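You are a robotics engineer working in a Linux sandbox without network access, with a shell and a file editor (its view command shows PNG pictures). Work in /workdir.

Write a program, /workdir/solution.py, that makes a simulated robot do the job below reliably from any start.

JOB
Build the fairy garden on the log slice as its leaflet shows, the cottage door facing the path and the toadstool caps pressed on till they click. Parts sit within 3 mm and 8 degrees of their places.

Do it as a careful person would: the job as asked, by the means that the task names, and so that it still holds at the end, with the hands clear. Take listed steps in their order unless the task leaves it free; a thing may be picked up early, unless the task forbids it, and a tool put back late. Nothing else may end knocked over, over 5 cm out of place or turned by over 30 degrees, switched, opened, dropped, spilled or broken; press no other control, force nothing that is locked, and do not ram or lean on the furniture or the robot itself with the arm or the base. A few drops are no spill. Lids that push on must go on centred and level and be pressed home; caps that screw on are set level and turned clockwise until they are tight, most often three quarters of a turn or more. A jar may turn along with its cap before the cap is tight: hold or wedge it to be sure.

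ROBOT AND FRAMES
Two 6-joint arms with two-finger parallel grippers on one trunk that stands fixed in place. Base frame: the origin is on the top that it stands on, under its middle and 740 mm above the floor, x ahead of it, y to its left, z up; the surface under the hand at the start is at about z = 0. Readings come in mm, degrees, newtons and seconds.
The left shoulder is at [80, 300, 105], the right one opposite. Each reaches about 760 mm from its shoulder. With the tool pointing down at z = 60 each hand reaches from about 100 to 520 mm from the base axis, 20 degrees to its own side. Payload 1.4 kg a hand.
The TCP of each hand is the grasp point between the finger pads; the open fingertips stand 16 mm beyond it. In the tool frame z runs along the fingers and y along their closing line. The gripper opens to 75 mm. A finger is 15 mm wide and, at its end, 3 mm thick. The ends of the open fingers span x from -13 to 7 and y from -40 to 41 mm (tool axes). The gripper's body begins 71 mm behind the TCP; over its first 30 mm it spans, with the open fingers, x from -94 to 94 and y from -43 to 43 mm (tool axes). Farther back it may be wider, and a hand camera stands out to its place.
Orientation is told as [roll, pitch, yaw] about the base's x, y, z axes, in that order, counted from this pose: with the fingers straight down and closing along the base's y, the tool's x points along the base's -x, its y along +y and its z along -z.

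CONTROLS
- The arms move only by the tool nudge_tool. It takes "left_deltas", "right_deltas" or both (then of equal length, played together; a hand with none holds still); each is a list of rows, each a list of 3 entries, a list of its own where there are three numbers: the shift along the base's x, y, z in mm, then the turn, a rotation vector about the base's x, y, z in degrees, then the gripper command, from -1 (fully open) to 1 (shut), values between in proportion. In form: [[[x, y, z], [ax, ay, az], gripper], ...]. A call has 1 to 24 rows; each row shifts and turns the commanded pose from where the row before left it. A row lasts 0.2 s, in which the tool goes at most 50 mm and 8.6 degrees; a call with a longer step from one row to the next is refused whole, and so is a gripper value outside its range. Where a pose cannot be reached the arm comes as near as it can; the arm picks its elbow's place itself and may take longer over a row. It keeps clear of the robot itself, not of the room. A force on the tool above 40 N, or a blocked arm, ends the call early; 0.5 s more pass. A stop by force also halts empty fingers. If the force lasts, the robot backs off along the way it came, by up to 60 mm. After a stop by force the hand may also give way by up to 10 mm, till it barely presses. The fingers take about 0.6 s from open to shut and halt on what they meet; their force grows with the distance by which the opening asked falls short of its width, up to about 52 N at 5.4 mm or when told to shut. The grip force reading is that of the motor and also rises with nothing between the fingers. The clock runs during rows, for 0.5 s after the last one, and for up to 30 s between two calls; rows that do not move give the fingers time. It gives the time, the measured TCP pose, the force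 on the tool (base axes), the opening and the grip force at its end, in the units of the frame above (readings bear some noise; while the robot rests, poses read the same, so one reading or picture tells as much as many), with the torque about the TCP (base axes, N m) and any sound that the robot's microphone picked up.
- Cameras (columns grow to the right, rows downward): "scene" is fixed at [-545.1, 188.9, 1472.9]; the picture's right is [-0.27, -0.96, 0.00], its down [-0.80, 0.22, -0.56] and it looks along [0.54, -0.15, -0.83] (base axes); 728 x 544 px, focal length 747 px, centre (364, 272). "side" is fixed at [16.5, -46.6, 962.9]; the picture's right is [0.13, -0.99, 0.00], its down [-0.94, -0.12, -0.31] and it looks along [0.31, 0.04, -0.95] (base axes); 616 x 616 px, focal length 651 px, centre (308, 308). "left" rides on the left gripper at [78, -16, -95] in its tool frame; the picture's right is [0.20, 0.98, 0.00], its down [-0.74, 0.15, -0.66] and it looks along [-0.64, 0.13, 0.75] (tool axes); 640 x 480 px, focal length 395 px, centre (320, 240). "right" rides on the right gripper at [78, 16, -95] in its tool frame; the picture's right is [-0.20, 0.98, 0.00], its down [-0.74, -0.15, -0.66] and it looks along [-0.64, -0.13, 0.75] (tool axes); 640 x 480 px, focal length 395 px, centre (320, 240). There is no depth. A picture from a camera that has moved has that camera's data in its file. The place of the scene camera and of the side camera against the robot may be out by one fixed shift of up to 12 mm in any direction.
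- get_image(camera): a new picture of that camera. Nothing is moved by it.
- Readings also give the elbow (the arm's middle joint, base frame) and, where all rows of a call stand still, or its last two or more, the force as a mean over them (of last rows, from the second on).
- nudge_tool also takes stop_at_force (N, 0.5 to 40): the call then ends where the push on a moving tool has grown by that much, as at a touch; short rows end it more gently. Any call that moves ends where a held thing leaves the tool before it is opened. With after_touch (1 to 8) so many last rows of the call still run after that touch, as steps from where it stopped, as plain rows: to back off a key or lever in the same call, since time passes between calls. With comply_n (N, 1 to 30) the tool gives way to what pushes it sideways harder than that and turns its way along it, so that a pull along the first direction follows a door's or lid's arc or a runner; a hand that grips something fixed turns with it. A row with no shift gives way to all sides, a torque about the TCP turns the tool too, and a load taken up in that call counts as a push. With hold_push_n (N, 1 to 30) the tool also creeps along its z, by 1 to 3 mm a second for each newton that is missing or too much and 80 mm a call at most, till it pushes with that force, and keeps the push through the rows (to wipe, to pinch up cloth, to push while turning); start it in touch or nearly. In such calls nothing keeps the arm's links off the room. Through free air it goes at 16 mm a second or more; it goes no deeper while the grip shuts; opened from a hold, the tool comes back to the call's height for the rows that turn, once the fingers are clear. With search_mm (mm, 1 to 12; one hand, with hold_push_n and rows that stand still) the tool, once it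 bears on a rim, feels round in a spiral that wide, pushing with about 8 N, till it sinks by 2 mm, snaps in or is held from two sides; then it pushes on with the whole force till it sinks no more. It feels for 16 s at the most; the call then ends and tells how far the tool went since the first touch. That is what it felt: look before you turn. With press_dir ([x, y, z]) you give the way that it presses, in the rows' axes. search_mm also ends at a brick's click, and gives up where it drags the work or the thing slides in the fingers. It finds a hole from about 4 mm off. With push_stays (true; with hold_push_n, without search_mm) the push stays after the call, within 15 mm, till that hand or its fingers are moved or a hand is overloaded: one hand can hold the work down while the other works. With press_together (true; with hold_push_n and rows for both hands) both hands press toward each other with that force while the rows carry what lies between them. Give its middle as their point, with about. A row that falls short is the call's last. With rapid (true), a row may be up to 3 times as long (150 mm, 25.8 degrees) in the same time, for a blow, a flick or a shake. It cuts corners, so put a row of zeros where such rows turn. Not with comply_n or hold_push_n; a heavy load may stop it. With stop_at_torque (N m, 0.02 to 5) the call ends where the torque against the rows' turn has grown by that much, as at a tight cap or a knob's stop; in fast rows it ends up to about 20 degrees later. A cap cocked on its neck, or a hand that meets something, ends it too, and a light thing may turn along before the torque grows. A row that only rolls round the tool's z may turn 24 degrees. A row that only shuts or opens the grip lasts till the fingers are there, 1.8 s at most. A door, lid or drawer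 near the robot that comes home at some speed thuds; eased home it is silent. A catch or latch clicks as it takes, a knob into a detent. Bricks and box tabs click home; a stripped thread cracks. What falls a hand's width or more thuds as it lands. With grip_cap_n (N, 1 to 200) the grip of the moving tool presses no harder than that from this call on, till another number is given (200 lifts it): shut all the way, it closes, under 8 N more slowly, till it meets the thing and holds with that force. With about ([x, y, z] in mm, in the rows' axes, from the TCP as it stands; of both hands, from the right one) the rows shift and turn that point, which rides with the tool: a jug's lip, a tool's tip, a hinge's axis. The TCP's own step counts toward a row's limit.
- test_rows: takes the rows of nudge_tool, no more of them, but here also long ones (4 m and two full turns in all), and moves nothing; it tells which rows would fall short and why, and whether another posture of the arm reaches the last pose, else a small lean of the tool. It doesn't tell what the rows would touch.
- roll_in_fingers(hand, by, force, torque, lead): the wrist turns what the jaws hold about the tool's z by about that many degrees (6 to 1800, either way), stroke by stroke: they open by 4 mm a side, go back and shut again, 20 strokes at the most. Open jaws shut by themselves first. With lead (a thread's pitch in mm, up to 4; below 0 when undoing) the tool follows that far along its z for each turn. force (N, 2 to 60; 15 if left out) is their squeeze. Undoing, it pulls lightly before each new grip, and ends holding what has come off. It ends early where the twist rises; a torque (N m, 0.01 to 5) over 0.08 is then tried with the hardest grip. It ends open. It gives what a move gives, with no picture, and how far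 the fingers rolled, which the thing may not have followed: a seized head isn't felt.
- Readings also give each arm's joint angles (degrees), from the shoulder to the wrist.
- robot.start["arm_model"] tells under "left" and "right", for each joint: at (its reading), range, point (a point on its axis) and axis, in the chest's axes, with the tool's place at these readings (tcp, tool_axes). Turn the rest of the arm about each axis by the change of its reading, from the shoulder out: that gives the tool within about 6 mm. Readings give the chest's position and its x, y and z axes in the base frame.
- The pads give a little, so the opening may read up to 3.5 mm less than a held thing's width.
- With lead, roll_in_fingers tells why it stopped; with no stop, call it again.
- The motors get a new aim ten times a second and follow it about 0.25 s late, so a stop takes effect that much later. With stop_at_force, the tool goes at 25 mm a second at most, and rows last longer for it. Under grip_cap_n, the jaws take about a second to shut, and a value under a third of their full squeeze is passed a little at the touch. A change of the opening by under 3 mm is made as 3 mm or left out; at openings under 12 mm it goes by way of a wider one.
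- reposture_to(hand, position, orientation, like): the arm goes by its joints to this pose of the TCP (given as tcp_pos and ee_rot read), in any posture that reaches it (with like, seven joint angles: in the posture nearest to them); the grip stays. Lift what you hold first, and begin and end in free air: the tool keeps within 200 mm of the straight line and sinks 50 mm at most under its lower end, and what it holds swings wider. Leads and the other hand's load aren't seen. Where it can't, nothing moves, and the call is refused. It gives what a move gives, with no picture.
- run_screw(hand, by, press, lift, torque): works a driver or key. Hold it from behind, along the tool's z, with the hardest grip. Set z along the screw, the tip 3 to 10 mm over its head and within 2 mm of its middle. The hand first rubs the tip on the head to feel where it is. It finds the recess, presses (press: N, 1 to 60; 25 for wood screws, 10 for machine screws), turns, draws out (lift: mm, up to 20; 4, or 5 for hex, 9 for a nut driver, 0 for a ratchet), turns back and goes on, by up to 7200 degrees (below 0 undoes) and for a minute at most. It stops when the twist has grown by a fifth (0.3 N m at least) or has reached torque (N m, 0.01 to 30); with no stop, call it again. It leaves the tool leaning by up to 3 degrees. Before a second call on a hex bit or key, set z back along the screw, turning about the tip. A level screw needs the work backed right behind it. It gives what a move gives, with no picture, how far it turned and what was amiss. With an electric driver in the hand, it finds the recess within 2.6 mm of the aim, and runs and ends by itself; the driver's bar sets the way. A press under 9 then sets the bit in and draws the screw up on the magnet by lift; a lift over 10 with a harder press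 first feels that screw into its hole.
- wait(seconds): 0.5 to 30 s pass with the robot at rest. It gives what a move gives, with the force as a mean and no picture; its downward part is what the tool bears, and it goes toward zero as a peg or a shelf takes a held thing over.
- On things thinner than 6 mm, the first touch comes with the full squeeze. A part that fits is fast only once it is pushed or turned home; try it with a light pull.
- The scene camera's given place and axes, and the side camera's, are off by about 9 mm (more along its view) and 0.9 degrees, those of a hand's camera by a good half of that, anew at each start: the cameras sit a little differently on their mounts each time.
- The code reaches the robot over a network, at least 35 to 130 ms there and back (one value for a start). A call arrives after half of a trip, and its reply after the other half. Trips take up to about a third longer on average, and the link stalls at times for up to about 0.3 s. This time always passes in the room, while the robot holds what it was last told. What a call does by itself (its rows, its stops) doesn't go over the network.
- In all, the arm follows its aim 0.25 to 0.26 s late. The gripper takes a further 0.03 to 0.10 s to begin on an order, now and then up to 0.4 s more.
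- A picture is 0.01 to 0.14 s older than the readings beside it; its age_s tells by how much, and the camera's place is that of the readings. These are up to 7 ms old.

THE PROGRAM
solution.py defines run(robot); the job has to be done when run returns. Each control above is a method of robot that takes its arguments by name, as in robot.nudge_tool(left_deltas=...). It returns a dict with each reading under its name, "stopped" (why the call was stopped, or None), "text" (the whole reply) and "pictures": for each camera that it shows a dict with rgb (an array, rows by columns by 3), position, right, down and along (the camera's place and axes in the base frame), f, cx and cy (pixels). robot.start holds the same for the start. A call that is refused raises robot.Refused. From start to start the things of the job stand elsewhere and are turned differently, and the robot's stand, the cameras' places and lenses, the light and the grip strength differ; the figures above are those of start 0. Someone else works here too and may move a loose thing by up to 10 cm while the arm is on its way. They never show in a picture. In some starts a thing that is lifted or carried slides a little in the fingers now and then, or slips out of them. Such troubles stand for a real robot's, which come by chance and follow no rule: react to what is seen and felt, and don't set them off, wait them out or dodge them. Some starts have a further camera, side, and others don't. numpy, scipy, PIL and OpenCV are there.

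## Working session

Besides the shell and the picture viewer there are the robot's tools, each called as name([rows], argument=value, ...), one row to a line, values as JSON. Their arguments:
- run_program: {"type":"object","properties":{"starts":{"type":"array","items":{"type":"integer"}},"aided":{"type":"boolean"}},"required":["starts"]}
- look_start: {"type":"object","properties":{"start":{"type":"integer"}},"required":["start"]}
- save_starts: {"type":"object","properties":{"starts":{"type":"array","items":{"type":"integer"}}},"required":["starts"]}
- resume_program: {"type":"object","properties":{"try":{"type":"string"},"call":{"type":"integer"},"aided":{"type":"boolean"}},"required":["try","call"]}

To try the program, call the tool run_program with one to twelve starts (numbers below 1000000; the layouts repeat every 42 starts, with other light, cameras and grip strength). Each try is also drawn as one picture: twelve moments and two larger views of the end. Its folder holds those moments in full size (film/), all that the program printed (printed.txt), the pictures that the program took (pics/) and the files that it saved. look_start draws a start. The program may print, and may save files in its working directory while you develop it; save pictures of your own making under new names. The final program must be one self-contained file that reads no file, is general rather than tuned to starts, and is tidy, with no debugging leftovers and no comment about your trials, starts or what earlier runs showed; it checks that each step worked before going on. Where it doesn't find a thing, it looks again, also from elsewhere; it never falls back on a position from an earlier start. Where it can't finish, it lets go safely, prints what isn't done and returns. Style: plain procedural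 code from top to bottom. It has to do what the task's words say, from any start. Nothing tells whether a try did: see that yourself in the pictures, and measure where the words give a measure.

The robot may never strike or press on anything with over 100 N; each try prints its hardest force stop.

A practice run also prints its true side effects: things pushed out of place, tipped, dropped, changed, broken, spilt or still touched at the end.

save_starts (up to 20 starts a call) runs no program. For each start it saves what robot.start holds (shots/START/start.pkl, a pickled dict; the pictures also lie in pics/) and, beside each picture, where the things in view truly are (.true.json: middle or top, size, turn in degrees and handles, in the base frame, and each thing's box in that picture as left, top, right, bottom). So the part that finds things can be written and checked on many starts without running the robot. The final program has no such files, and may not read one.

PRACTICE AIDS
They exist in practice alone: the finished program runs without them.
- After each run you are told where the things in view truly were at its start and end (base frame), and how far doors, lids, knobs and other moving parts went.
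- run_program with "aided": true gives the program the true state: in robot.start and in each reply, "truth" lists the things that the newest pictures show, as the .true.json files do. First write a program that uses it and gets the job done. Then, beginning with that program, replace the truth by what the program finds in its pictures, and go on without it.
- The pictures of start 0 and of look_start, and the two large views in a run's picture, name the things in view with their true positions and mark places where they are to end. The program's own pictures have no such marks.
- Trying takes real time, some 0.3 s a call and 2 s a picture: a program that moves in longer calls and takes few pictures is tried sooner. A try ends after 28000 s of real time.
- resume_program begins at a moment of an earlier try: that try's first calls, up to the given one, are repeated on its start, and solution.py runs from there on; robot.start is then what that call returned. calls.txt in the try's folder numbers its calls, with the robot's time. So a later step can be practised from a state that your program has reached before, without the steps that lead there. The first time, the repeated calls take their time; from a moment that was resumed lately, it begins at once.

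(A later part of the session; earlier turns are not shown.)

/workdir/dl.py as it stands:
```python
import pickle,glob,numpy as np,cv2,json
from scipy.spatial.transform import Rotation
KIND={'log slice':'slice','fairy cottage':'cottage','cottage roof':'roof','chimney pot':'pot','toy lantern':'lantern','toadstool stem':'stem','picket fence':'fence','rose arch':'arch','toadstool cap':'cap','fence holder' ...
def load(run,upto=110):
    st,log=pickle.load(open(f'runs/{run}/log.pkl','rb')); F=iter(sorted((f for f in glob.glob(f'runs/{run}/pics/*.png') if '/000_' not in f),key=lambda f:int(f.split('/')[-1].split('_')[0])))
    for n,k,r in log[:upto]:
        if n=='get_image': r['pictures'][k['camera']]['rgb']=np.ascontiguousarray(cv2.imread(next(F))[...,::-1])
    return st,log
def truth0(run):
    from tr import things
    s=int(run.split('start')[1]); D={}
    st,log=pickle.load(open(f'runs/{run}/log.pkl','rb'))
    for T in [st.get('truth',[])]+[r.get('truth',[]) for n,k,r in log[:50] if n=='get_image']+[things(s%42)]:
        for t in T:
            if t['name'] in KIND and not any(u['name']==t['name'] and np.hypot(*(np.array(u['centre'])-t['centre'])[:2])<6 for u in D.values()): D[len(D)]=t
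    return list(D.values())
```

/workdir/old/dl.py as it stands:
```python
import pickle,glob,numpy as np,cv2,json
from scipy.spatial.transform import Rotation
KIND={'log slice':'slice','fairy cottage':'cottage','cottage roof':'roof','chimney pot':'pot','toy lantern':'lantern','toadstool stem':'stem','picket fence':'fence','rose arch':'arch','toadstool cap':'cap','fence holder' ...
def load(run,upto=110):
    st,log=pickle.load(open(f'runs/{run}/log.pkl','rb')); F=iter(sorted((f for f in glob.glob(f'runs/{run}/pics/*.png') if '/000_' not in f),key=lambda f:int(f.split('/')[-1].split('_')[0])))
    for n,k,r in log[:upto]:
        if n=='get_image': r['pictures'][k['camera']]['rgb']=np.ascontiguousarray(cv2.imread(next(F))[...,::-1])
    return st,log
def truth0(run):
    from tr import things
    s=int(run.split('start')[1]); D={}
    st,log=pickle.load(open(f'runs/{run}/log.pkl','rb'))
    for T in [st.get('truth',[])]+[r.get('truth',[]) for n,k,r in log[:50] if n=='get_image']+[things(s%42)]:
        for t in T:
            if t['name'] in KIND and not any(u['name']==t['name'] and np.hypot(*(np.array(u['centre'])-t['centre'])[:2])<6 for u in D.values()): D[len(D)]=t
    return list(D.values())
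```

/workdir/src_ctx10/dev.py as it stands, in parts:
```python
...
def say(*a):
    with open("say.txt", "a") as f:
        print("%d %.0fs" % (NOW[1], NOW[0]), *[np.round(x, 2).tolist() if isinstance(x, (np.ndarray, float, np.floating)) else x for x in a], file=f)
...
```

```bash
cd /workdir; cat src/p6.py
```

```text
# ---------------------------------------------------------------- moving

PARK = np.array([-20, -35, 95, 80, 90, 0.0])
JOINT_LEVERS = np.array([7, 7, 6, 4.5, 3.5, 2])
FOOT_ZONES = ((54, 116, 57), (57, 57, 140))
SPHERE = np.unique(unit(grid(*[(-3, -1, 1, 3)] * 3)).round(6), axis=0)


def nudge(job, hand, steps, exact=True):
    """Plays steps of the tool, each a turn and a shift in the base's axes."""
    grip = float(np.clip(1 - job["asked opening"][hand] / 37.5, -1, 1))
    rows = [[step[3:].tolist(), step[:3].tolist(), grip] for step in np.asarray(steps, float)]
    try:
        reply = job["robot"].nudge_tool(**{hand + "_deltas": rows})
    except job["robot"].Refused as refusal:
        raise Setback(f"a move was refused: {refusal}")
    take_in(job, reply)
    if reply["stopped"] or exact and any("out of reach" in key for key in reply):
        raise Setback(f"a move of the {hand} hand ended early: {reply['stopped'] or 'out of reach'}")


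def set_opening(job, hand, opening):
    job["asked opening"][hand] = opening
    nudge(job, hand, np.zeros((4, 6)), exact=False)


def steps_through(hand, joints):
    tools = read_tool(hand, joints)
    return np.c_[twist(tools[1:] @ inverse(tools[:-1]))[:, :3], np.diff(tools[:, :3, 3], axis=0)]


def eased(rows):
    """The shares of a way that are covered after each row, starting and ending gently."""
    return (1 - np.cos(np.linspace(0, np.pi, int(rows) + 3))) / 2


def glide(job, hand, goal):
    """Moves along a straight line of the joints. A joint may truly be at its end a few degrees before it reads so."""
    start = joints_now(job, hand)
    steps = steps_through(hand, np.linspace(start, goal, 31))
    rows = 48 * max(length(steps[:, :3]).max() / 8.2, length(steps[:, 3:]).max() / 45)
    legs = int(rows / 22) + 1
    for leg in range(legs):
        line = start + np.outer((leg + eased(rows / legs)) / legs, goal - start)
        nudge(job, hand, steps_through(hand, line), exact=False)
        if length((read_tool(hand, line[-1]) - read_tool(hand, joints_now(job, hand)))[:3, 3]) > 50:
            raise Setback(f"the {hand} hand didn't get where it was sent")


def move_tool(job, hand, tool):
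    """Moves the tool slowly along a short, straight line."""
    goal = joints_for(hand, tool, job["errors"][hand])
    if joint_room(goal) < 0:
        raise Setback(f"a pose is out of the {hand} arm's reach")
    path = np.array([joints_now(job, hand), goal])
    robot_allows(job, hand, path, True)
    step = steps_through(hand, path)[0]
    nudge(job, hand, np.outer(np.diff(eased(length(step * (3, 3, 3, 1, 1, 1)) / 7)), step))


def shell_of(balls):
    return (balls[:, None, :3] + balls[:, None, 3:] * SPHERE).reshape(-1, 3)


def obstacles_for(job, but=None):
    """A tree of points on everything that stands on the table."""
    skins = [carry(thing["pose"], SHAPES[thing["kind"]]["skin"]) for thing in job["things"] if thing is not but]
    return cKDTree(np.concatenate([shell_of(MAST_BALLS[:9]), job["clutter"], *skins]), balanced_tree=False)


@functools.cache
def rest_of_robot(hand):
    """A tree of points on the mast and on the other arm, parked."""
    centres, radii = arm_balls(OTHER[hand], PARK, NO_ERRORS, hand_balls(OTHER[hand], 75)[::2])
    return cKDTree(shell_of(np.concatenate([np.c_[centres, radii][:-2], MAST_BALLS])))


def gaps_to(tree, centres, radii):
    """How far balls stay from the points of a tree, up to 45 mm."""
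    gaps = np.empty(centres.shape[:-1])
    for chosen in (radii < 15, radii >= 15):
        gaps[..., chosen] = tree.query(centres[..., chosen, :], distance_upper_bound=45 + radii[chosen].max(initial=0))[0]
    return np.minimum(gaps - radii, 45)


def gaps_to_robot(job, hand, joints, in_hand):
    """How far the arm's balls stay from where the robot, going by its readings, won't let them go."""
    centres, radii = arm_balls(hand, joints, NO_ERRORS, in_hand)
    count = len(in_hand)
    radii[:count] -= 6 * (in_hand[:, 0] > 60)
    gaps = gaps_to(rest_of_robot(hand), centres, radii)
    x, y, z = np.moveaxis(abs(centres[..., :count, :]) - SHOULDER["left"] * (0, 1, 0), -1, 0)
    zones = [np.maximum(np.hypot(centres[..., :count, 0] - SHOULDER["left"][0], y * depth / width) - depth, z - top)
             for depth, width, top in FOOT_ZONES]
    upper_arm = (length(centres[..., :count, None, :] - centres[..., None, -9:-3, :]) - radii[-9:-3]).min(-1)
    gaps[..., :count] = np.minimum(gaps[..., :count], np.min([upper_arm, *zones], 0) - radii[:count])
    for posture, lack in job["refused"][hand]:
        gaps -= lack * np.exp(-(length(joints - posture)[..., None] / 25) ** 2)
    return gaps


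def gaps_to_things(job, hand, joints, in_hand, obstacles):
    """The arm's balls, and how far each surely stays from the table and the obstacles."""
    centres, radii = arm_balls(hand, joints, job["errors"][hand], in_hand)
    doubts = np.append(0.03 * np.hypot(in_hand[:, 0], in_hand[:, 2] - FINGERTIP), np.full(len(radii) - len(in_hand), 8))
    return centres, radii, np.minimum(centres[..., 2] + 2 - radii, gaps_to(obstacles, centres, radii)) - doubts


def gaps_of(job, hand, joints, in_hand, obstacles):
    """The centres of the arm's balls, and how far each stays from everything."""
    centres, _, gaps = gaps_to_things(job, hand, joints, in_hand, obstacles)
    return centres[..., :-3, :], np.minimum(gaps, gaps_to_robot(job, hand, joints, in_hand))[..., :-3]


def balls_in_hand(job, hand):
    """The balls of the hand as it is now, with those of its load."""
    balls = hand_balls(hand, opening_now(job, hand))
    if job["load"] and job["load"]["hand"] == hand:
        skin = SHAPES[job["load"]["kind"]]["skin"]
        points = carry(job["load"]["pose"], skin[::len(skin) // 40])
        balls = np.concatenate([balls, np.c_[points, np.full(len(points), 4)]])
    return balls


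def robot_allows(job, hand, path, to_goal):
    """Asks the robot whether it can follow this path of the joints without meeting itself.

    Only rows of some length can fall short. A goal that it refuses is remembered as having less room than was thought."""
    counts = np.clip(length(np.diff(path, axis=0) * JOINT_LEVERS) // 30, 1, 24 // (len(path) - 1)).astype(int)
    joints = [path[:1]] + [np.linspace(*leg, count + 1)[1:] for *leg, count in zip(path, path[1:], counts)]
    rows = [[step[3:].tolist(), step[:3].tolist(), -1] for step in steps_through(hand, np.concatenate(joints))]
    try:
        text = job["robot"].test_rows(**{hand + "_deltas": rows})["text"]
    except job["robot"].Refused:
        return False
    if "fall short" in text: say("veto", hand, path, text)
    if to_goal and "would meet" in text and f" {len(rows)} (row" in text:
        room = gaps_to_robot(job, hand, path[-1], hand_balls(hand, opening_now(job, hand)))[:-3].min()
        job["refused"][hand].append((path[-1], max(room + 8, 3)))
        raise NoWay(f"the {hand} arm would meet the robot itself")
    return "fall short" not in text or "at its end" in text


def way_points(job, hand, ends):
    """Postures that a path may pass through: the two ends, raised and folded versions of them, and mixtures."""
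    raised = solve_joints(hand, shifted(np.outer((25, 55, 100), Z))[:, None] @ read_tool(hand, ends)).reshape(-1, 6)
    folded = np.where([0, 1, 1, 1, 1, 0], PARK, ends)
    stops = np.concatenate([ends, raised, np.linspace(ends, folded, 5)[1:].reshape(-1, 6)])
    stops = stops[np.append([True, True], joint_room(stops[2:]) > 3)]
    pairs = stops[job["random"].integers(len(stops), size=(2, 60))]
    mixed = pairs[0] + job["random"].random((60, 6)) * (pairs[1] - pairs[0]) + job["random"].normal(0, 6, (60, 6))
    return np.concatenate([stops, mixed[joint_room(mixed) > 3]])


def find_path(job, hand, goal, clearance):
    """The shortest path through way points that keeps so many mm clear, or at least gains room from its ends on."""
    obstacles, in_hand = obstacles_for(job), balls_in_hand(job, hand)
    stops = way_points(job, hand, np.array([joints_now(job, hand), goal]))
    end_centres, end_gaps = gaps_of(job, hand, stops[:2], in_hand, obstacles)

    def free(joints):
        centres, gaps = gaps_of(job, hand, joints, in_hand, obstacles)
        needed = (end_gaps[:, None] - 2 + clearance / 130 * length(centres - end_centres[:, None])).min(0)
        floor = min(end_centres[..., 2].min() - 3, 80)
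        return (gaps > np.minimum(needed, clearance)).all(1) & (centres[..., 2].min(1) > floor)

    @functools.cache
    def leg_free(first, second):
        line = np.linspace(stops[first], stops[second], int(spans[first, second] / 12) + 4)
        return free(line[2::4]).all() and free(line).all()

    stops = stops[free(stops)]
    spans = length((stops[:, None] - stops) * JOINT_LEVERS)
    costs = spans + 250
    for _ in range(200):
        before = dijkstra(costs, indices=0, return_predecessors=True)[1]
        route = [1]
        while route[0] > 0:
            route.insert(0, before[route[0]])
        if route[0] < 0:
            return None
        legs = list(zip(route, route[1:]))
        blocked = next((leg for leg in legs if not leg_free(*leg)), None) or next(
            (leg for end, leg in enumerate(legs, 2) if not robot_allows(job, hand, stops[route[:end]], leg[1] == 1)),
            None)
        if not blocked:
            return stops[route[1:]]
        costs[blocked] = costs[blocked[::-1]] = np.inf
    return None


def travel(job, hand, goal):
    """Takes an arm round all obstacles to a posture, after parking the other arm."""
    for arm, posture in ((OTHER[hand], PARK), (hand, goal)):
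        if abs(joints_now(job, arm) - posture).max() > (8 if arm != hand else 0.5):
            paths = (find_path(job, arm, posture, clearance) for clearance in (20, 14, 9, 5))
            path = next((path for path in paths if path is not None), None)
            if path is None:
                job["shunned"][arm].append(posture)
                raise NoWay(f"the {arm} arm found no free way")
            say("travel", arm, path.round())
            for stop in path:
                glide(job, arm, stop)


def look_at(job, hands, point, distance, side=Z):
    """Takes a view of a point from a new posture, at about this distance and from about this side, if it can."""
    angles = job["random"].uniform((-180, -40, -45), (180, 40, 45), (1500, 3)).T
    ranges = distance * job["random"].uniform(0.85, 1.25, 1500)
    spots = carry(CAMERA_MOUNT["left"], np.outer(ranges, (0, -0.28, 0.96))) * (1, 0, 1)
    tools = frame(np.outer(angles[0], Z), point) @ turned(X, angles[1]) @ turned(Y, angles[2]) @ DOWN @ shifted(-spots)
    options, obstacles = [], obstacles_for(job)
    for hand in hands:
        joints = joints_for(hand, tools, job["errors"][hand])
        able = joint_room(joints) > 6
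        joints, eyes = joints[able], (tools[able] @ CAMERA_MOUNT[hand])[:, :3, 3]
        earlier = np.array([PARK] + [view["joints"] for view in job["views"] if view["hand"] == hand])
        costs = angle_between(eyes - point, side) / 25 + length((joints - joints_now(job, hand)) * JOINT_LEVERS) / 500
        costs += 4 * np.exp(-length((joints[:, None] - earlier) * JOINT_LEVERS).min(1) / 200)
        order = np.argsort(costs)[:150]
        gaps = gaps_of(job, hand, joints[order], balls_in_hand(job, hand), obstacles)[1].min(1)
        sight_lines = point + unit(eyes[order] - point) * np.linspace(60, 0.8 * distance, 8)[:, None, None]
        for tree, margin in ((obstacles, 12), (rest_of_robot(hand), 30)):
            costs[order] += 3 * (tree.query(sight_lines, distance_upper_bound=margin)[0] < margin).any(0)
        options += [(costs[index], hand, joints[index]) for index in order[gaps > 21]]
    for _, hand, joints in sorted(options, key=lambda option: option[0])[:6]:
        with contextlib.suppress(NoWay):
            travel(job, hand, joints)
            look(job, hand)
            return


# ---------------------------------------------------------------- choosing grasps

# The grips of each kind: height on its axis, turn of the closing line, width, how far the fingertips go beyond that
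# point, and the cost of a grip that is less sure.
GRIPS = {"cottage": [(height, turn * Z, width, bite, cost) for turn, width in ((0, 44), (90, 50), (180, 44), (270, 50))
                     for height, bite, cost in ((49, 12, 0), (54, 3, 1.5))],
         "roof": [(23, 0 * Z, 54.6, 12, 0), (12, 90 * Z, 66.8, 3, 1), (29, 0 * Z, 54.6, 3, 1.5)],
         "pot": [(28, 0 * Z, 16.5, 12, 0), (31, 0 * Z, 17, 3, 1.5)],
         "stem": [(30, 0 * Z, 16, 12, 0), (35, 0 * Z, 15, 3, 1.5), (18, 0 * Z, 16.5, 12, 2),
                  (23.5, 90 * X, 47, 12, 2), (23.5, -90 * X, 47, 12, 2)],
         "cap": [(6.5, 0 * Z, 32, 4.5, 0)], "lantern": [(68, 0 * Z, 15.5, 12, 0)],
         "fence": [(33, 90 * Z, 52, 12, 0), (36, 0 * Z, 6.8, 12, 0)],
         "arch": [(53, 90 * Z, 52, 12, 0), (76, 0 * Z, 10, 7, 0)]}
FINGERTIP = 16
HOVER = 42


def turns_of(kind, pose):
    """The poses in which a thing looks the same as in this one."""
    return pose @ turned(Z, np.arange(0, 360, KINDS[kind][1]))


def best_tool(job, hand, tools, opening, obstacles, slack=0):
    """The best of these tool poses to come down to and to leave upward again, after its cost."""
    tools = tools[(tools[:, 2, 2] < -0.35) & (abs(tools[:, 2, 1]) < (0.45 if opening else 1))]
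    joints = joints_for(hand, shifted(np.outer((0, 14, HOVER), Z))[:, None] @ tools, job["errors"][hand])
    room = joint_room(joints).min(0)
    able = (room > 2) & (np.ptp(joints, axis=0).max(1) < 35)
    if not able.any():
        return np.inf, None
    tools, joints, in_hand = tools[able], joints[:, able], hand_balls(hand, opening)
    _, radii, gaps = gaps_to_things(job, hand, joints, in_hand, obstacles)
    gaps, radii = gaps.min(0)[:, :-3], radii[:-3].clip(max=25)
    own_gaps = gaps_to_robot(job, hand, joints, in_hand)[..., :-3].min((0, 2))
    costs = np.exp(1 - gaps / (0.7 + radii / 6)) @ radii / 12 + 5 * np.exp(-own_gaps / 5)
    costs += 2 * np.exp(-room[able] / 8) + (tools[:, 2, 1] / (0.3 if opening else 0.6)) ** 2
    costs[(gaps.min(1) < -slack) | (own_gaps < -4 - slack)] = np.inf
    sight_lines = carry(tools, np.linspace((3, 0, 16), CAMERA_MOUNT[hand][:3, 3], 12))
    costs += 2 * (obstacles.query(sight_lines[:, 2:], distance_upper_bound=6)[0] < 6).any(1)
    for shunned in job["shunned"][hand]:
        costs += 5 * np.exp(-length(joints[0] - shunned) / 20)
    return costs.min(), tools[costs.argmin()]


def holds_for(kind, poses):
    """Tool poses in a thing's frame that come from above at all these poses of it, the cheapest first.

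    In a tight spot the fingers may meet a thing askew; it then rights itself between them as they shut."""
    holds = []
    for height, turn, width, deepest, doubt in GRIPS[kind]:
        grip = frame(turn, height * Z)
        leaning = grip @ turned(Y, np.arange(-180, 180, 3.0) if turn[0] == 0 else [0]) @ DOWN
        costs, bites = np.full(len(leaning), 1.0 * doubt), np.full(len(leaning), 1.0 * deepest)
        for pose in poses:
            tools = turns_of(kind, pose)[:, None] @ leaning
            tools = tools[tools[..., 2, 2].argmin(0), range(len(leaning))]
            leans = np.degrees(np.arctan2(-tools[:, 2, 0], -tools[:, 2, 2]))
            costs += np.where((abs(leans) < 67) & (abs(tools[:, 2, 1]) < 0.2), ((leans - 7) / 35) ** 2, np.inf)
            above = tools[:, 2, 3] - carry(pose, SHAPES[kind]["corners"])[:, 2].min()
            bites = np.minimum(bites, (above - 0.8 - 7 * abs(tools[:, 2, 0])) / np.maximum(-tools[:, 2, 2], 0.1))
        for skew in (0, -11, 11, -22, 22) if kind in ("cottage", "pot", "stem") and turn[0] == 0 else (0,):
            holds += [{"cost": cost + (deepest - bite) / 8 + abs(skew) ** 0.3, "width": width,
                       "hold": hold @ shifted((bite - FINGERTIP) * Z), "skew": grip @ turned(X, skew) @ inverse(grip),
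                       "opening": min(width + 8 + deepest / 2 + abs(skew) / 7, 75)}
                      for cost, bite, hold in list(zip(costs, bites, leaning))[::2 if skew else 1] if cost < np.inf]
    return sorted(holds, key=lambda hold: hold["cost"])


def plan_grasp(job, thing, start, goal, known, ceiling=np.inf):
    """The cheapest grasp with which one hand could take a thing from start to goal; none unless under the ceiling."""
    kind, best, obstacles = thing["kind"], {"cost": ceiling}, obstacles_for(job, thing)
    for hold in holds_for(kind, (start, goal)):
        for hand in HANDS:
            cost, tools = hold["cost"], []
            for pose, tool in ((start, hold["skew"] @ hold["hold"]), (goal, hold["hold"])):
                if cost < best["cost"] - 0.3:
                    key = hand, (pose @ tool).tobytes(), hold["opening"]
                    if key not in known:
                        known[key] = best_tool(job, hand, turns_of(kind, pose) @ tool, hold["opening"], obstacles)
                    cost, tools = cost + known[key][0], tools + [known[key][1]]
            if len(tools) == 2 and cost < best["cost"]:
                best = {**hold, "cost": cost, "hand": hand, "tool": tools[0], "goal": goal}
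    return best


def free_spots(job, thing, goal, count):
    """Bare places on the table with room around them, handy for the arms that are nearest to the thing and goal."""
    cells = job["bare cells"]
    room = obstacles_for(job, thing).query(cells + 20 * Z, distance_upper_bound=130)[0]
    costs = np.where(room > 55, job["random"].normal(0, 15, len(cells)) - 2 * np.minimum(room, 130), np.inf)
    for pose in (thing["pose"], goal):
        shoulder = min(SHOULDER.values(), key=lambda shoulder: length(shoulder - pose[:3, 3]))
        costs += np.maximum(abs(length((cells - shoulder)[:, :2]) - 330), 50)
    for _ in range(count):
        spot = cells[costs.argmin()]
        costs[length(cells - spot) < 110] = np.inf
        yield spot


def stops_for(job, thing, goal):
    """Poses in which a thing can be set down to be gripped anew: on the table, or in a free slot of its holder."""
    kind, start = thing["kind"], thing["pose"]
    slots = [place_on(holder, *slot) for holder in things_of(job, "fence holder")
             for slot in SOCKETS["fence holder"].get(kind, [])]
    stops = [slot for slot in slots if vacant(job, kind, slot)]
    for spot in free_spots(job, thing, goal, 3):
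        rests = rest_poses(kind, spot, 45)
        stops += [rest for rest in rests if rest[2, 2] > 0.99 and start[2, 2] > -0.5] or rests
        stops += [rest for rest in rests if start[2, 2] < 0.9 and abs(rest[2, 2]) < 0.2
                  and abs(rest[2, :3] @ start[2, :3]) > 0.9]
    return stops


def plan_move(job, thing, goal, most_stops=2):
    """A grasp that takes a thing to the goal or, where that is awkward, to a stop from which it goes better."""
    known, useful = {}, []
    best = plan_grasp(job, thing, thing["pose"], goal, known)
    total = best["cost"] - 3
    for stop in stops_for(job, thing, goal) if total > 1.5 else []:
        second = plan_grasp(job, thing, stop, goal, known, total - 1)
        if "hand" in second:
            useful.append({**second, "start": stop})
            first = plan_grasp(job, thing, thing["pose"], stop, known, total - second["cost"])
            if "hand" in first:
                best, total = first, first["cost"] + second["cost"] - 1
    for second in sorted(useful, key=lambda grasp: grasp["cost"])[:3] if most_stops > 1 else []:
        if "hand" not in best:
            best = plan_move(job, thing, second["start"], most_stops - 1)
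    return best


def tools_behind(thing, heading, height):
    """Poses of the shut fingers at all leans, with their tips at this height and just short of a thing."""
    leans, turns, backs = grid(range(-20, 65, 4), (90, -90), range(10, 70, 2)).T
    tips = frame(np.outer(leans, Y), height * Z - np.outer(backs, X)) @ turned(Z, turns) @ DOWN
    tools = frame(heading * Z, middle_of(thing) * (1, 1, 0)) @ tips @ shifted(-FINGERTIP * Z)
    tools, finger = tools.reshape(-1, 30, 4, 4), hand_balls("left", 0)[:2 * len(FINGER_BALLS)]
    skin = cKDTree(carry(thing["pose"], SHAPES[thing["kind"]]["skin"]))
    clear = gaps_to(skin, carry(tools, finger[:, :3]), finger[:, 3]).min(-1) > 6 - height / 2.5
    return tools[range(len(tools)), clear.argmax(1)][clear.any(1)]


def plan_shove(job, thing):
    """A hand, a pose of its shut fingers behind a thing and a stroke that pushes the thing to a handier place.

    Far out, the fingers lie too flat to get down behind it, and they rake it in by its top."""
    middle, obstacles = middle_of(thing) * (1, 1, 0), obstacles_for(job, thing)
    skin, options = carry(thing["pose"], SHAPES[thing["kind"]]["skin"][::5]), []
    for heading, way, share in grid(range(0, 360, 6), (40, 80), (0.3, 0.55, 0.8)):
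        stroke = way * turned(Z, heading)[:3, 0] - 5 * (share - 0.3) * Z
        gaps = obstacles.query(skin + np.linspace(0 * stroke, stroke, 9)[:, None], distance_upper_bound=50)[0].min(1)
        if gaps.min() >= min(gaps[0] - 1, 10) and length(job["bare cells"] - middle - stroke).min() < 30:
            costs = {hand: abs(length((middle + stroke - SHOULDER[hand])[:2]) - 330) / 4 for hand in HANDS}
            hand, height = min(costs, key=costs.get), max(4, share * min(skin[:, 2].max(), 19))
            options.append((costs[hand] - min(gaps[-1], 50) / 10 + 10 * share, hand, heading, height, stroke))
    best, plan = np.inf, None
    for cost, hand, heading, height, stroke in sorted(options, key=lambda option: option[0])[:150]:
        tools = tools_behind(thing, heading, height) if cost < best else []
        effort, tool = best_tool(job, hand, tools, 0, obstacles) if len(tools) else (np.inf, None)
        for part in (0.5, 1) if cost + effort < best else ():
            effort += best_tool(job, hand, shifted([part * stroke]) @ tool, 0, obstacles)[0]
        if cost + effort < best:
            best, plan = cost + effort, (hand, tool, stroke)
    if not plan:
        raise Setback(f"the {thing['kind']} can neither be gripped nor pushed where it is")
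    return plan
```

```bash
cd /workdir; cat src/p7.py; cat src/p1.py
```

```text
# ---------------------------------------------------------------- handling

# How deep each kind goes into its seat, and the thing that the seat is measured from.
ENTRIES = {"cottage": (10, "slice"), "roof": (8, "cottage"), "pot": (10, "roof"), "stem": (11, "slice"),
           "cap": (8, "slice"), "lantern": (11, "slice"), "fence": (11, "slice"), "arch": (11, "slice")}
# Where to feel for a seat, in mm along and across the line of sight.
TRIES = ((0, 0), (0, 0), (1.4, 0), (-1.4, 0), (0, 1.2), (0, -1.2))
# After so many setbacks with a load, it is set down and gripped anew.
MOST_SETBACKS = 3
# Degrees that the joints give to a N m.
JOINT_GIVE = np.array([0.72, 0.72, 0.72, 5.7, 5.7, 5.7])


def observe(job, view, thing, trusted=False):
    """The pose at which a view shows a thing at rest.

    If the thing is hidden, or trusted and merely hard to make out, the things round it stand in for it."""
    fit = sight(job, view, thing)
    say("observe", thing["kind"], fit["quality"], fit["edges"], fit["share"], fit["count"], fit.get("change"))
    if borne_out(fit):
        add_sighting(job, view, thing, fit)
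        return view["camera"] @ fit["pose"]
    if fit["share"] * fit["count"] > 12 and not trusted:
        raise Setback(f"the {thing['kind']} isn't where it was")
    seen = []
    for other in job["things"]:
        if 0 < length(middle_of(other) - middle_of(thing)) < 150 and view_worth(view, other["kind"], other["pose"]):
            fit = sight(job, view, other)
            if borne_out(fit):
                add_sighting(job, view, other, fit)
                seen.append((other, fit))
    shifts = [fit["count"] * (middle_of({**other, "pose": view["camera"] @ fit["pose"]}) - middle_of(other))
              for other, fit in seen]
    say("stand-ins", [(other["kind"], fit["count"], round(fit["quality"], 2), (s / fit["count"]).round(1).tolist()) for (other, fit), s in zip(seen, shifts)])
    return shifted(sum(shifts, np.zeros(3)) / (20 + sum(fit["count"] for _, fit in seen))) @ thing["pose"]


def follow_load(view, shape, pose, others, tool):
    """Finds the load's pose in a view by its edges. It may have slid or swung far, if the colours say so too."""
    def refit(spread, reach, bonus, turn=0, down=0, nearer=0):
        start = tool @ frame(turn * Y, (0.6 * (down + nearer), 0, 0.8 * (down - nearer))) @ inverse(tool) @ pose
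        covariance = np.diag(spread * np.array([0.2, 1, 0.2, 1, 0.2, 1])) ** 2
        fit = fit_edges(view, shape, start, others, tool, covariance, start, reach)
        return {**fit, "mark": fit["edges"] + bonus}

    fits = [refit(0.001, 2, 0.05), refit(1, 3.5, 0), refit(1.5, 8, -0.02)]
    fits += [refit(1.5, 5, -0.03, nearer=nearer) for nearer in (-4, 4)]
    best = max(fits, key=lambda fit: fit["mark"])
    say("follow", np.array([fit["edges"] for fit in fits]))
    if max(fit["edges"] for fit in fits) > 0.6:
        return best
    fits = [best] + [refit(4, 8, -0.12, turn, down) for turn, down in grid((-14, 0, 14), (-4, 0, 4, 8))]
    return max(fits, key=lambda fit: fit["mark"] + colours_agree(view, shape, fit["pose"], others)[0])


def is_cocked(view, fit, others, tool):
    """Whether the edges of a cap in the fingers fit clearly better with it tipped toward one of them."""
    pivot, covariance = tool @ shifted(9 * Z), np.diag([4.0, 4, 1, 4, 1, 4]) ** 2
    starts = pivot @ turned(X, (-20, 20)) @ inverse(pivot) @ fit["pose"]
    tipped = [fit_edges(view, SHAPES["cap"], start, others, pivot, covariance, start, 8) for start in starts]
    return any(other["edges"] > fit["edges"] + 0.15 and abs(other["pose"][:3, 2] @ tool[:3, 1]) > 0.2
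               for other in tipped)


def look_with_load(job):
    """A view from the hand with the load, in which the load's pose in the fingers is measured anew."""
    load = job["load"]
    hand, kind = load["hand"], load["kind"]
    view = take_view(job, hand)
    view["bins"] = colour_bins(view["smooth"], job["greys"][hand])
    tool = inverse(true_mount(hand, job["errors"][hand]))
    others = scene_for(job, view, {"kind": kind, "pose": tool_now(job, hand) @ load["pose"]})
    others.append((solid(finger_pieces(view["opening"], 62)), tool))
    fit = follow_load(view, SHAPES[kind], tool @ load["pose"], others, tool)
    say("load", kind, fit["edges"], fit["count"], twist(inverse(tool) @ fit["pose"] @ inverse(load["pose"])), view["opening"])
    load["pose"] = inverse(tool) @ fit["pose"]
    if kind == "cap" and is_cocked(view, fit, others, tool):
        say("COCKED")
        load["setbacks"] = MOST_SETBACKS
    return hide_robot(job, view)


def rise(job, hand):
    """Lifts the tool straight up to hovering height, or as far as the arm reaches."""
    tools = shifted(np.outer(np.linspace(0, HOVER, 8), Z)) @ tool_now(job, hand)
    able = np.cumprod(joint_room(joints_for(hand, tools, job["errors"][hand])) > 0.5).sum()
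    move_tool(job, hand, tools[max(able - 1, 0)])


def pick_up(job, thing, grasp):
    """Comes down round a thing, guided by the camera, grips it and lifts it."""
    hand, kind, width, opening = grasp["hand"], thing["kind"], grasp["width"], grasp["opening"]
    hold = inverse(thing["pose"]) @ grasp["tool"]
    set_opening(job, hand, opening)
    travel(job, hand, joints_for(hand, shifted(HOVER * Z) @ grasp["tool"], job["errors"][hand]))
    for height in (12, 0):
        pose = observe(job, look(job, hand), thing)
        move_tool(job, hand, shifted(height * Z) @ pose @ hold)
    held = inverse(tool_now(job, hand)) @ pose @ hold @ inverse(grasp["hold"])
    set_opening(job, hand, 0)
    say("gripped", kind, width, opening_now(job, hand), twist(held @ grasp["hold"]))
    if not width - 4.5 < opening_now(job, hand) < width + 3:
        set_opening(job, hand, opening)
        raise Setback(f"the fingers didn't shut on the {kind} as they should")
    forget(job, thing)
    job["load"] = {"hand": hand, "kind": kind, "opening": opening, "setbacks": 0,
                   "pose": shifted(-carry(held, [SHAPES[kind]["middle"]])[0] * Y) @ held}
    rise(job, hand)
    look_with_load(job)


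def shove(job, thing):
    """Pushes a thing over the table with the shut fingers, and finds it again."""
    hand, tool, stroke = plan_shove(job, thing)
    say("shove", hand, twist(tool), stroke)
    set_opening(job, hand, 0)
    travel(job, hand, joints_for(hand, shifted(HOVER * Z) @ tool, job["errors"][hand]))
    for height in (12, 0):
        shift = (observe(job, look(job, hand), thing) - thing["pose"])[:3, 3]
        move_tool(job, hand, shifted(shift + height * Z) @ tool)
    move_tool(job, hand, shifted(shift + stroke) @ tool)
    job["focus"] = middle_of(thing) + 0.8 * stroke
    forget(job, thing)
    move_tool(job, hand, shifted(shift + 0.9 * stroke + 6 * Z) @ tool)
    rise(job, hand)


def handiest(job, poses):
    """The best tool pose that gives the load one of these poses, after its cost."""
    load = job["load"]
    return best_tool(job, load["hand"], poses @ inverse(load["pose"]), load["opening"], obstacles_for(job), 2)


def hover_over(job, poses):
    """Carries the load to a place above the handiest of these poses, and gives that pose."""
    load = job["load"]
    cost, tool = handiest(job, poses)
    if cost == np.inf:
        load["setbacks"] += 2
        raise Setback(f"the {load['kind']} can't be put there as it is held")
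    job["focus"] = (tool @ load["pose"])[:3, 3]
    travel(job, load["hand"], joints_for(load["hand"], shifted(HOVER * Z) @ tool, job["errors"][load["hand"]]))
    return tool @ load["pose"]


def move_load(job, pose):
    move_tool(job, job["load"]["hand"], pose @ inverse(job["load"]["pose"]))


def load_misses(job, pose):
    """How far the corners of the load's foot are from where this pose has them."""
    corners = SHAPES[job["load"]["kind"]]["corners"]
    foot = corners[corners[:, 2] < 0.5]
    return carry(tool_now(job, job["load"]["hand"]) @ job["load"]["pose"], foot) - carry(pose, foot)


def let_go(job, pose):
    """Opens the fingers, leaves the load at this pose and checks that it has stayed there."""
    load, job["load"], job["views"] = job["load"], None, []
    thing = add_thing(job, load["kind"], pose, 1.5)
    set_opening(job, load["hand"], load["opening"])
    rise(job, load["hand"])
    observe(job, look(job, load["hand"]), thing)


def put_down(job, poses):
    """Sets the load down on the table, in the handiest of these poses."""
    pose = hover_over(job, poses)
    look_with_load(job)
    move_load(job, shifted(6 * Z) @ pose)
    move_load(job, shifted(-1.5 * Z) @ pose)
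    let_go(job, pose)


def press(job, most, clicks):
    """Pushes the load straight down, ever harder, till it clicks or with this many newtons, and lets off again.

    The arm is soft, so each joint is aimed as far on as it gives way to such a push."""
    hand = job["load"]["hand"]
    joints = joints_now(job, hand)
    links = link_poses(hand, joints)
    axes = (links[:, :3, :3] @ JOINT_AXES[hand][..., None])[..., 0]
    levers = (read_tool(hand, joints) @ job["load"]["pose"])[:3, 3] - links[:, :3, 3]
    give = (JOINT_GIVE + job["errors"][hand][SAG]) * (np.cross(axes, levers) @ -Z) / 1000
    steps, done = steps_through(hand, joints + np.outer(np.arange(0, 48.1, 1.5), give)), 0
    while done < most / 1.5 and job["clicks"] == clicks and length(job["reply"][hand + "_contact_force"]) < 33:
        nudge(job, hand, steps[done:done + 4])
        done += 4
        say("press", 1.5 * done, job["reply"][hand + "_contact_force"])
    if done:
        nudge(job, hand, -steps[:done][::-1].reshape(-1, 2, 6).sum(1))


def insert(job, goal, base):
    """Lines the load up over its seat in the base by the camera, lowers it in and presses it home.

    Gives its pose there."""
    hand, kind, clicks = job["load"]["hand"], job["load"]["kind"], job["clicks"]
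    depth = ENTRIES[kind][0]
    seat = inverse(base["pose"]) @ hover_over(job, turns_of(kind, goal))
    for tries, (along, across) in enumerate(TRIES):
        for number in range(6):
            view = look_with_load(job)
            if job["load"]["setbacks"] >= MOST_SETBACKS:
                raise Setback(f"the {kind} sits askew in the fingers")
            goal = observe(job, view, base, tries + number > 0) @ seat
            way = unit((goal - view["camera"])[:3, 3] * (1, 1, 0))
            goal = shifted(along * way + across * np.cross(Z, way)) @ goal
            misses = load_misses(job, shifted((depth + 4) * Z) @ goal)
            say("line up", misses.mean(0), length(misses * (1, 1, 0.3)).max())
            if length(misses * (1, 1, 0.3)).max() < 0.6 + 0.15 * number:
                break
            move_load(job, shifted((depth + 4) * Z) @ goal)
        move_load(job, goal)
        say("lowered", load_misses(job, goal).mean(0), job["reply"][hand + "_contact_force"])
        press(job, 6, clicks)
        say("pressed", load_misses(job, goal).mean(0), job["reply"][hand + "_contact_force"])
        height = load_misses(job, goal)[:, 2].mean()
        if kind == "cap" and -2 < height < depth / 2:
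            press(job, 48, clicks)
        if kind == "cap" and job["clicks"] > clicks:
            return base["pose"] @ seat
        if kind != "cap" and height < depth / 2:
            goal = observe(job, look_with_load(job), base, True) @ seat
            say("seated", kind, load_misses(job, goal).mean(0), load_misses(job, goal)[:, 2].max())
            if load_misses(job, goal)[:, 2].max() < 3:
                return base["pose"] @ seat
        move_tool(job, hand, shifted((depth + 6) * Z) @ tool_now(job, hand))
    raise Setback(f"the {kind} didn't go into its seat")
"""Builds the fairy garden on the log slice.

The hand cameras do all the seeing. Every thing is modelled as a few coloured convex pieces, and its pose comes
from fitting the model's edges to a picture. The same fits calibrate the arms, whose readings are some degrees off.
Poses are 4 x 4 matrices in the base frame; lengths are in mm and angles in degrees.
"""
import collections
import contextlib
import functools

import cv2
import numpy as np
from scipy.ndimage import binary_erosion
from scipy.sparse.csgraph import dijkstra
from scipy.spatial import ConvexHull, cKDTree
from scipy.spatial.transform import Rotation

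HANDS = ("left", "right")
OTHER = {"left": "right", "right": "left"}
SIDE = {"left": 1, "right": -1}
X, Y, Z = np.eye(3)
DOWN = np.diag([-1.0, 1, -1, 1])


class Setback(Exception):
    """A step that didn't work out."""


class NoWay(Setback):
    """A move that wasn't begun, since there is no way to make it."""


# ---------------------------------------------------------------- poses

def frame(turn=(0, 0, 0), shift=(0, 0, 0)):
    """The pose (or stack of poses) with this rotation vector and origin."""
    turn, shift = np.broadcast_arrays(np.radians(turn), np.asarray(shift, float))
    angle = np.linalg.norm(turn, axis=-1)[..., None, None] + 1e-12
    cross = np.zeros(turn.shape + (3,))
    cross[..., [2, 0, 1], [1, 2, 0]] = turn
    cross[..., [1, 2, 0], [2, 0, 1]] = -turn
    cross /= angle
    pose = np.zeros(turn.shape[:-1] + (4, 4))
    pose[..., :3, :3] = np.eye(3) + np.sin(angle) * cross + (1 - np.cos(angle)) * cross @ cross
    pose[..., :3, 3] = shift
    pose[..., 3, 3] = 1
    return pose


def turned(axis, angle):
    return frame(np.multiply.outer(angle, axis))


def shifted(shift):
    return frame(shift=shift)


def inverse(pose):
    return np.linalg.inv(pose)


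def twist(pose):
    """Rotation vector and origin of a pose, as six numbers."""
    turn = Rotation.from_matrix(pose[..., :3, :3].reshape(-1, 3, 3)).as_rotvec(degrees=True)
    return np.concatenate([turn.reshape(pose.shape[:-2] + (3,)), pose[..., :3, 3]], -1)


def adjoint(pose):
    """The matrix that carries a small twist out of the pose's frame."""
    matrix = np.zeros(pose.shape[:-2] + (6, 6))
    matrix[..., :3, :3] = matrix[..., 3:, 3:] = pose[..., :3, :3]
    matrix[..., 3:, :3] = np.radians(np.cross(pose[..., :3, 3:], pose[..., :3, :3], axis=-2))
    return matrix


def carry(pose, points):
    """Points given in the pose's frame, in the frame that the pose is given in."""
    return np.asarray(points, float) @ np.swapaxes(pose[..., :3, :3], -1, -2) + pose[..., None, :3, 3]


def length(vectors):
    return np.linalg.norm(vectors, axis=-1)


def unit(vectors):
    return vectors / (length(vectors)[..., None] + 1e-12)


def angle_between(first, second):
    return np.degrees(np.arccos(np.clip((unit(first) * unit(second)).sum(-1), -1, 1)))


def grid(*axes):
    """Every combination of the values along the axes, one to a row."""
    return np.stack(np.meshgrid(*axes, indexing="ij"), -1).reshape(-1, len(axes)).astype(float)


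# ---------------------------------------------------------------- the arms' kinematics

JOINT_LOW = np.array([-148, -88, 20, -88, 2, -118.0])
JOINT_HIGH = np.array([173, 118, 175, 88, 178, 118.0])
JOINT_ZERO = np.array([0, 0, 0, 0, 90, 0.0])
JOINT_AXES = {hand: np.array([-side * Z, Y, Y, Y, -side * X, -side * Z]) for hand, side in SIDE.items()}
SHOULDER = {hand: np.array([60, 300.0 * side, 105]) for hand, side in SIDE.items()}
LINKS = {hand: np.array([SHOULDER[hand], 20 * X, 264 * Z, (-60, 0, 245), 74.5 * Z, (0, 0, 0)]) for hand in HANDS}
WRIST_TO_TCP = shifted((44, 0, 166))
CAMERA_MOUNT = {"left": frame((-34.37, -27.96, 74.69), (78, -16, -95)),
                "right": frame((-29.51, -36.25, 96.81), (78, 16, -95))}
LINK_MASSES = np.array([0, 1.2, 1.0, 0.45, 0.4, 0.7])
LINK_MIDDLES = np.array([(0, 0, 0), (0, 0, 132), (-30, 0, 122), (0, 0, 37), (0, 0, 30), (9, 0, 81.0)])

# What the readings leave out: joint offsets, joint sag per N m, the foot's turn and shift, the camera mount's.
OFFSETS, SAG, FOOT, MOUNT = (slice(start, start + 6) for start in (0, 6, 12, 18))
USUAL_ERRORS = np.array([0, 0, 0, 0, 0, 0, 0, 0.04, 0.015, 0.42, 0.95, 0, 0, -0.8, 0, 0, 0, 0, 0, 0, 0, 0, 0, 0])
NO_ERRORS = np.zeros(24)
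ERROR_SPREAD = np.array([0.7, 0.7, 0.7, 2.5, 2, 3, 0.01, 0.02, 0.02, 0.2, 0.35, 0.01,
                         0.4, 0.6, 0.3, 6, 6, 3, 0.15, 0.15, 0.15, 0.25, 0.25, 0.35])


def link_poses(hand, joints):
    """The poses of the six links, for one set of joint angles or a stack of them."""
    steps = frame((np.asarray(joints) - JOINT_ZERO)[..., None] * JOINT_AXES[hand], LINKS[hand])
    for index in range(1, 6):
        steps[..., index, :, :] = steps[..., index - 1, :, :] @ steps[..., index, :, :]
    return steps


def read_tool(hand, joints):
    """The tool pose that the robot reads at these joint angles."""
    return link_poses(hand, joints)[..., 5, :, :] @ WRIST_TO_TCP


def solve_joints(hand, tool):
    """The joint angles at which the robot reads this tool pose; where it is too far away, the elbow is past its end."""
    side = SIDE[hand]
    wrist = (tool @ inverse(WRIST_TO_TCP))[..., :3, 3] - SHOULDER[hand]
    azimuth = np.degrees(np.arctan2(wrist[..., 1], wrist[..., 0]))
    local = turned(Z, -azimuth) @ tool
    pitch = np.arctan2(local[..., 0, 2], local[..., 2, 2]) % (2 * np.pi)
    swing = -np.degrees(np.arcsin(np.clip(local[..., 1, 2], -1, 1)))
    rest = turned(X, -swing) @ turned(Y, -np.degrees(pitch)) @ local
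    roll = np.degrees(np.arctan2(rest[..., 1, 0], rest[..., 0, 0]))
    out = length(wrist[..., :2]) - 20 - 74.5 * np.sin(pitch)
    up = wrist[..., 2] - 74.5 * np.cos(pitch)
    upper, fore = 264.0, np.hypot(60, 245)
    bend = np.arccos(np.clip((out ** 2 + up ** 2 - upper ** 2 - fore ** 2) / (2 * upper * fore), -1, 1))
    shoulder = np.arctan2(out, up) - np.arctan2(fore * np.sin(bend), upper + fore * np.cos(bend))
    elbow = bend + np.arctan2(60, 245)
    shoulder, elbow, pitch = np.degrees([shoulder, elbow, pitch])
    return np.stack([-side * azimuth, shoulder, elbow, pitch - shoulder - elbow, 90 - side * swing, -side * roll], -1)


def joint_errors(hand, joints, errors):
    """How far the joints truly stand from their readings: offsets, and sag under the arm's weight."""
    links = link_poses(hand, joints)
    turns, origins = links[..., :3, :3], links[..., :3, 3]
    axes = (turns @ JOINT_AXES[hand][..., None])[..., 0]
    moments = ((turns @ LINK_MIDDLES[..., None])[..., 0] + origins) * LINK_MASSES[:, None]
    beyond = np.triu(np.ones((6, 6)))
    lever = beyond @ moments - (beyond @ LINK_MASSES)[:, None] * origins
    torques = 0.00981 * (axes[..., 1] * lever[..., 0] - axes[..., 0] * lever[..., 1])
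    return errors[OFFSETS] + errors[SAG] * torques


def foot_error(hand, errors):
    foot = shifted(SHOULDER[hand] * (1, 1, 0))
    return foot @ frame(errors[FOOT][:3], errors[FOOT][3:]) @ inverse(foot)


def true_links(hand, joints, errors):
    return foot_error(hand, errors) @ link_poses(hand, joints + joint_errors(hand, joints, errors))


def true_tool(hand, joints, errors):
    return true_links(hand, joints, errors)[..., 5, :, :] @ WRIST_TO_TCP


def true_mount(hand, errors):
    return CAMERA_MOUNT[hand] @ frame(errors[MOUNT][:3], errors[MOUNT][3:])


def true_camera(hand, joints, errors):
    return true_tool(hand, joints, errors) @ true_mount(hand, errors)


def joints_for(hand, tool, errors):
    """The joint readings at which the tool truly has this pose."""
    true = solve_joints(hand, inverse(foot_error(hand, errors)) @ tool)
    first = true - joint_errors(hand, true, errors)
    return true - joint_errors(hand, first, errors)


def joint_room(joints):
    """Degrees left to the nearest joint limit."""
    return np.minimum(joints - JOINT_LOW, JOINT_HIGH - joints).min(-1)
```

```bash
cd /workdir; mkdir -p src_ctx11; cp src/* src_ctx11/; cat > t31.py <<'E'
"""Stats of confirm qualities in the first survey: true and false."""
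import glob,re,sys,numpy as np,collections
from dl import *
S=collections.defaultdict(list); far=[]
for d in sorted(glob.glob('runs/02[2-9]_start*')+glob.glob('runs/03*_start*')):
    run=d[5:]
    try: T=truth0(run)
    except Exception as e: print(run,e); continue
    for l in open(d+'/say.txt'):
        if ' found ' in l: break
        m=re.match(r'\d+ \d+s confirm (.*?) \[(.*?)\] (\S+) \[(.*?)\]',l)
        if m:
            k=m[1]; p=np.array(eval(m[2])); q=float(m[3]); qs=eval('['+m[4]+']')
            c=[np.hypot(*(np.array(u['centre'][:2])-p[:2])) for u in T if KIND[u['name']]==k]
            if k=='peg holder' and not c: c=[np.hypot(*(np.array(u['centre'][:2])-p[:2]))-80 for u in T if KIND[u['name']]=='lantern']
            S[k,min(c,default=99)<25].append((q,run,p.round().tolist(),sum(x>.25 for x in qs)))
    for u in T: far.append((min(np.hypot(u['centre'][0]-60,u['centre'][1]-s) for s in(300,-300)),u['name']))
for k in sorted(S):
    L=sorted(S[k],reverse=not k[1]); print(k,len(L),'median',np.median([x[0] for x in L]),[(x[0],x[1][-6:],x[3]) if k[1] else (x[0],x[1][-6:],x[2][:2],x[3]) for x in L[:5]])
print(sorted(set(far))[-8:])
E
python t31.py
```

```text
('arch', np.True_) 46 median 0.38 [(0.28, '840034', 7), (0.31, '420012', 6), (0.32, '840010', 8), (0.33, '420012', 8), (0.33, '420015', 8)]
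('cap', np.False_) 6 median 0.2 [(0.23, '840016', [412.0, 647.0], 3), (0.2, '420035', [362.0, 776.0], 1), (0.2, '420035', [362.0, 773.0], 1), (0.2, '420035', [360.0, 775.0], 1), (0.19, '420035', [363.0, 775.0], 1)]
('cap', np.True_) 141 median 0.49 [(0.37, '700040', 7), (0.38, '700040', 6), (0.39, '420035', 1), (0.39, '420035', 1), (0.39, '420035', 1)]
('cottage', np.False_) 1 median 0.27 [(0.27, '840029', [-91.0, 484.0], 1)]
('cottage', np.True_) 46 median 0.68 [(0.49, '840010', 6), (0.54, '840003', 4), (0.55, '700040', 6), (0.57, '840027', 7), (0.58, '420003', 5)]
('fence', np.True_) 92 median 0.525 [(0.37, '840010', 8), (0.38, '420015', 7), (0.38, '840034', 8), (0.39, '840001', 5), (0.39, '840032', 8)]
('fence holder', False) 4 median 0.54 [(0.56, '840003', [351.0, -533.0], 8), (0.54, '420021', [360.0, 7.0], 8), (0.54, '420003', [351.0, -533.0], 8), (0.53, '840032', [353.0, -532.0], 8)]
('fence holder', np.True_) 42 median 0.52 [(0.43, '700040', 6), (0.43, '700040', 6), (0.44, '420015', 8), (0.44, '840031', 7), (0.47, '420035', 8)]
('lantern', np.False_) 2 median 0.225 [(0.23, '840029', [592.0, 759.0], 1), (0.22, '840029', [591.0, 759.0], 1)]
('lantern', np.True_) 45 median 0.61 [(0.54, '840018', 4), (0.55, '420018', 4), (0.55, '840032', 8), (0.56, '840003', 5), (0.57, '840022', 6)]
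('peg holder', np.False_) 1 median 0.24 [(0.24, '840029', [699.0, -857.0], 2)]
('peg holder', np.True_) 45 median 0.71 [(0.56, '840025', 7), (0.57, '420003', 5), (0.6, '840023', 8), (0.61, '840010', 7), (0.64, '420004', 6)]
('pot', np.True_) 46 median 0.595 [(0.41, '840001', 8), (0.41, '840017', 4), (0.45, '840034', 6), (0.47, '840020', 8), (0.48, '840030', 7)]
('roof', np.True_) 46 median 0.58 [(0.47, '840032', 3), (0.48, '840034', 6), (0.5, '420015', 7), (0.5, '840014', 5), (0.51, '840028', 7)]
('slice', np.True_) 46 median 0.705 [(0.63, '840029', 8), (0.66, '420003', 7), (0.67, '840002', 8), (0.67, '840003', 7), (0.67, '840031', 8)]
('stem', np.False_) 17 median 0.13 [(0.33, '840013', [-66.0, 423.0], 1), (0.32, '840025', [-73.0, -439.0], 1), (0.27, '840006', [-76.0, 411.0], 1), (0.25, '420018', [-74.0, 438.0], 1), (0.24, '700040', [-86.0, 373.0], 1)]
('stem', np.True_) 138 median 0.5 [(0.38, '420035', 4), (0.4, '420015', 6), (0.4, '420015', 6), (0.4, '840011', 8), (0.41, '840033', 7)]
[(np.float64(572.6927623080285), 'fairy cottage'), (np.float64(578.3459172502214), 'toadstool cap'), (np.float64(592.8279683010916), 'toadstool stem'), (np.float64(606.601186942459), 'toadstool cap'), (np.float64(647.0857748397812), 'chimney pot'), (np.float64(656.9573806572234), 'toadstool cap'), (np.float64(673.7603431488084), 'toadstool stem'), (np.float64(714.6642568367331), 'toadstool cap')]
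```

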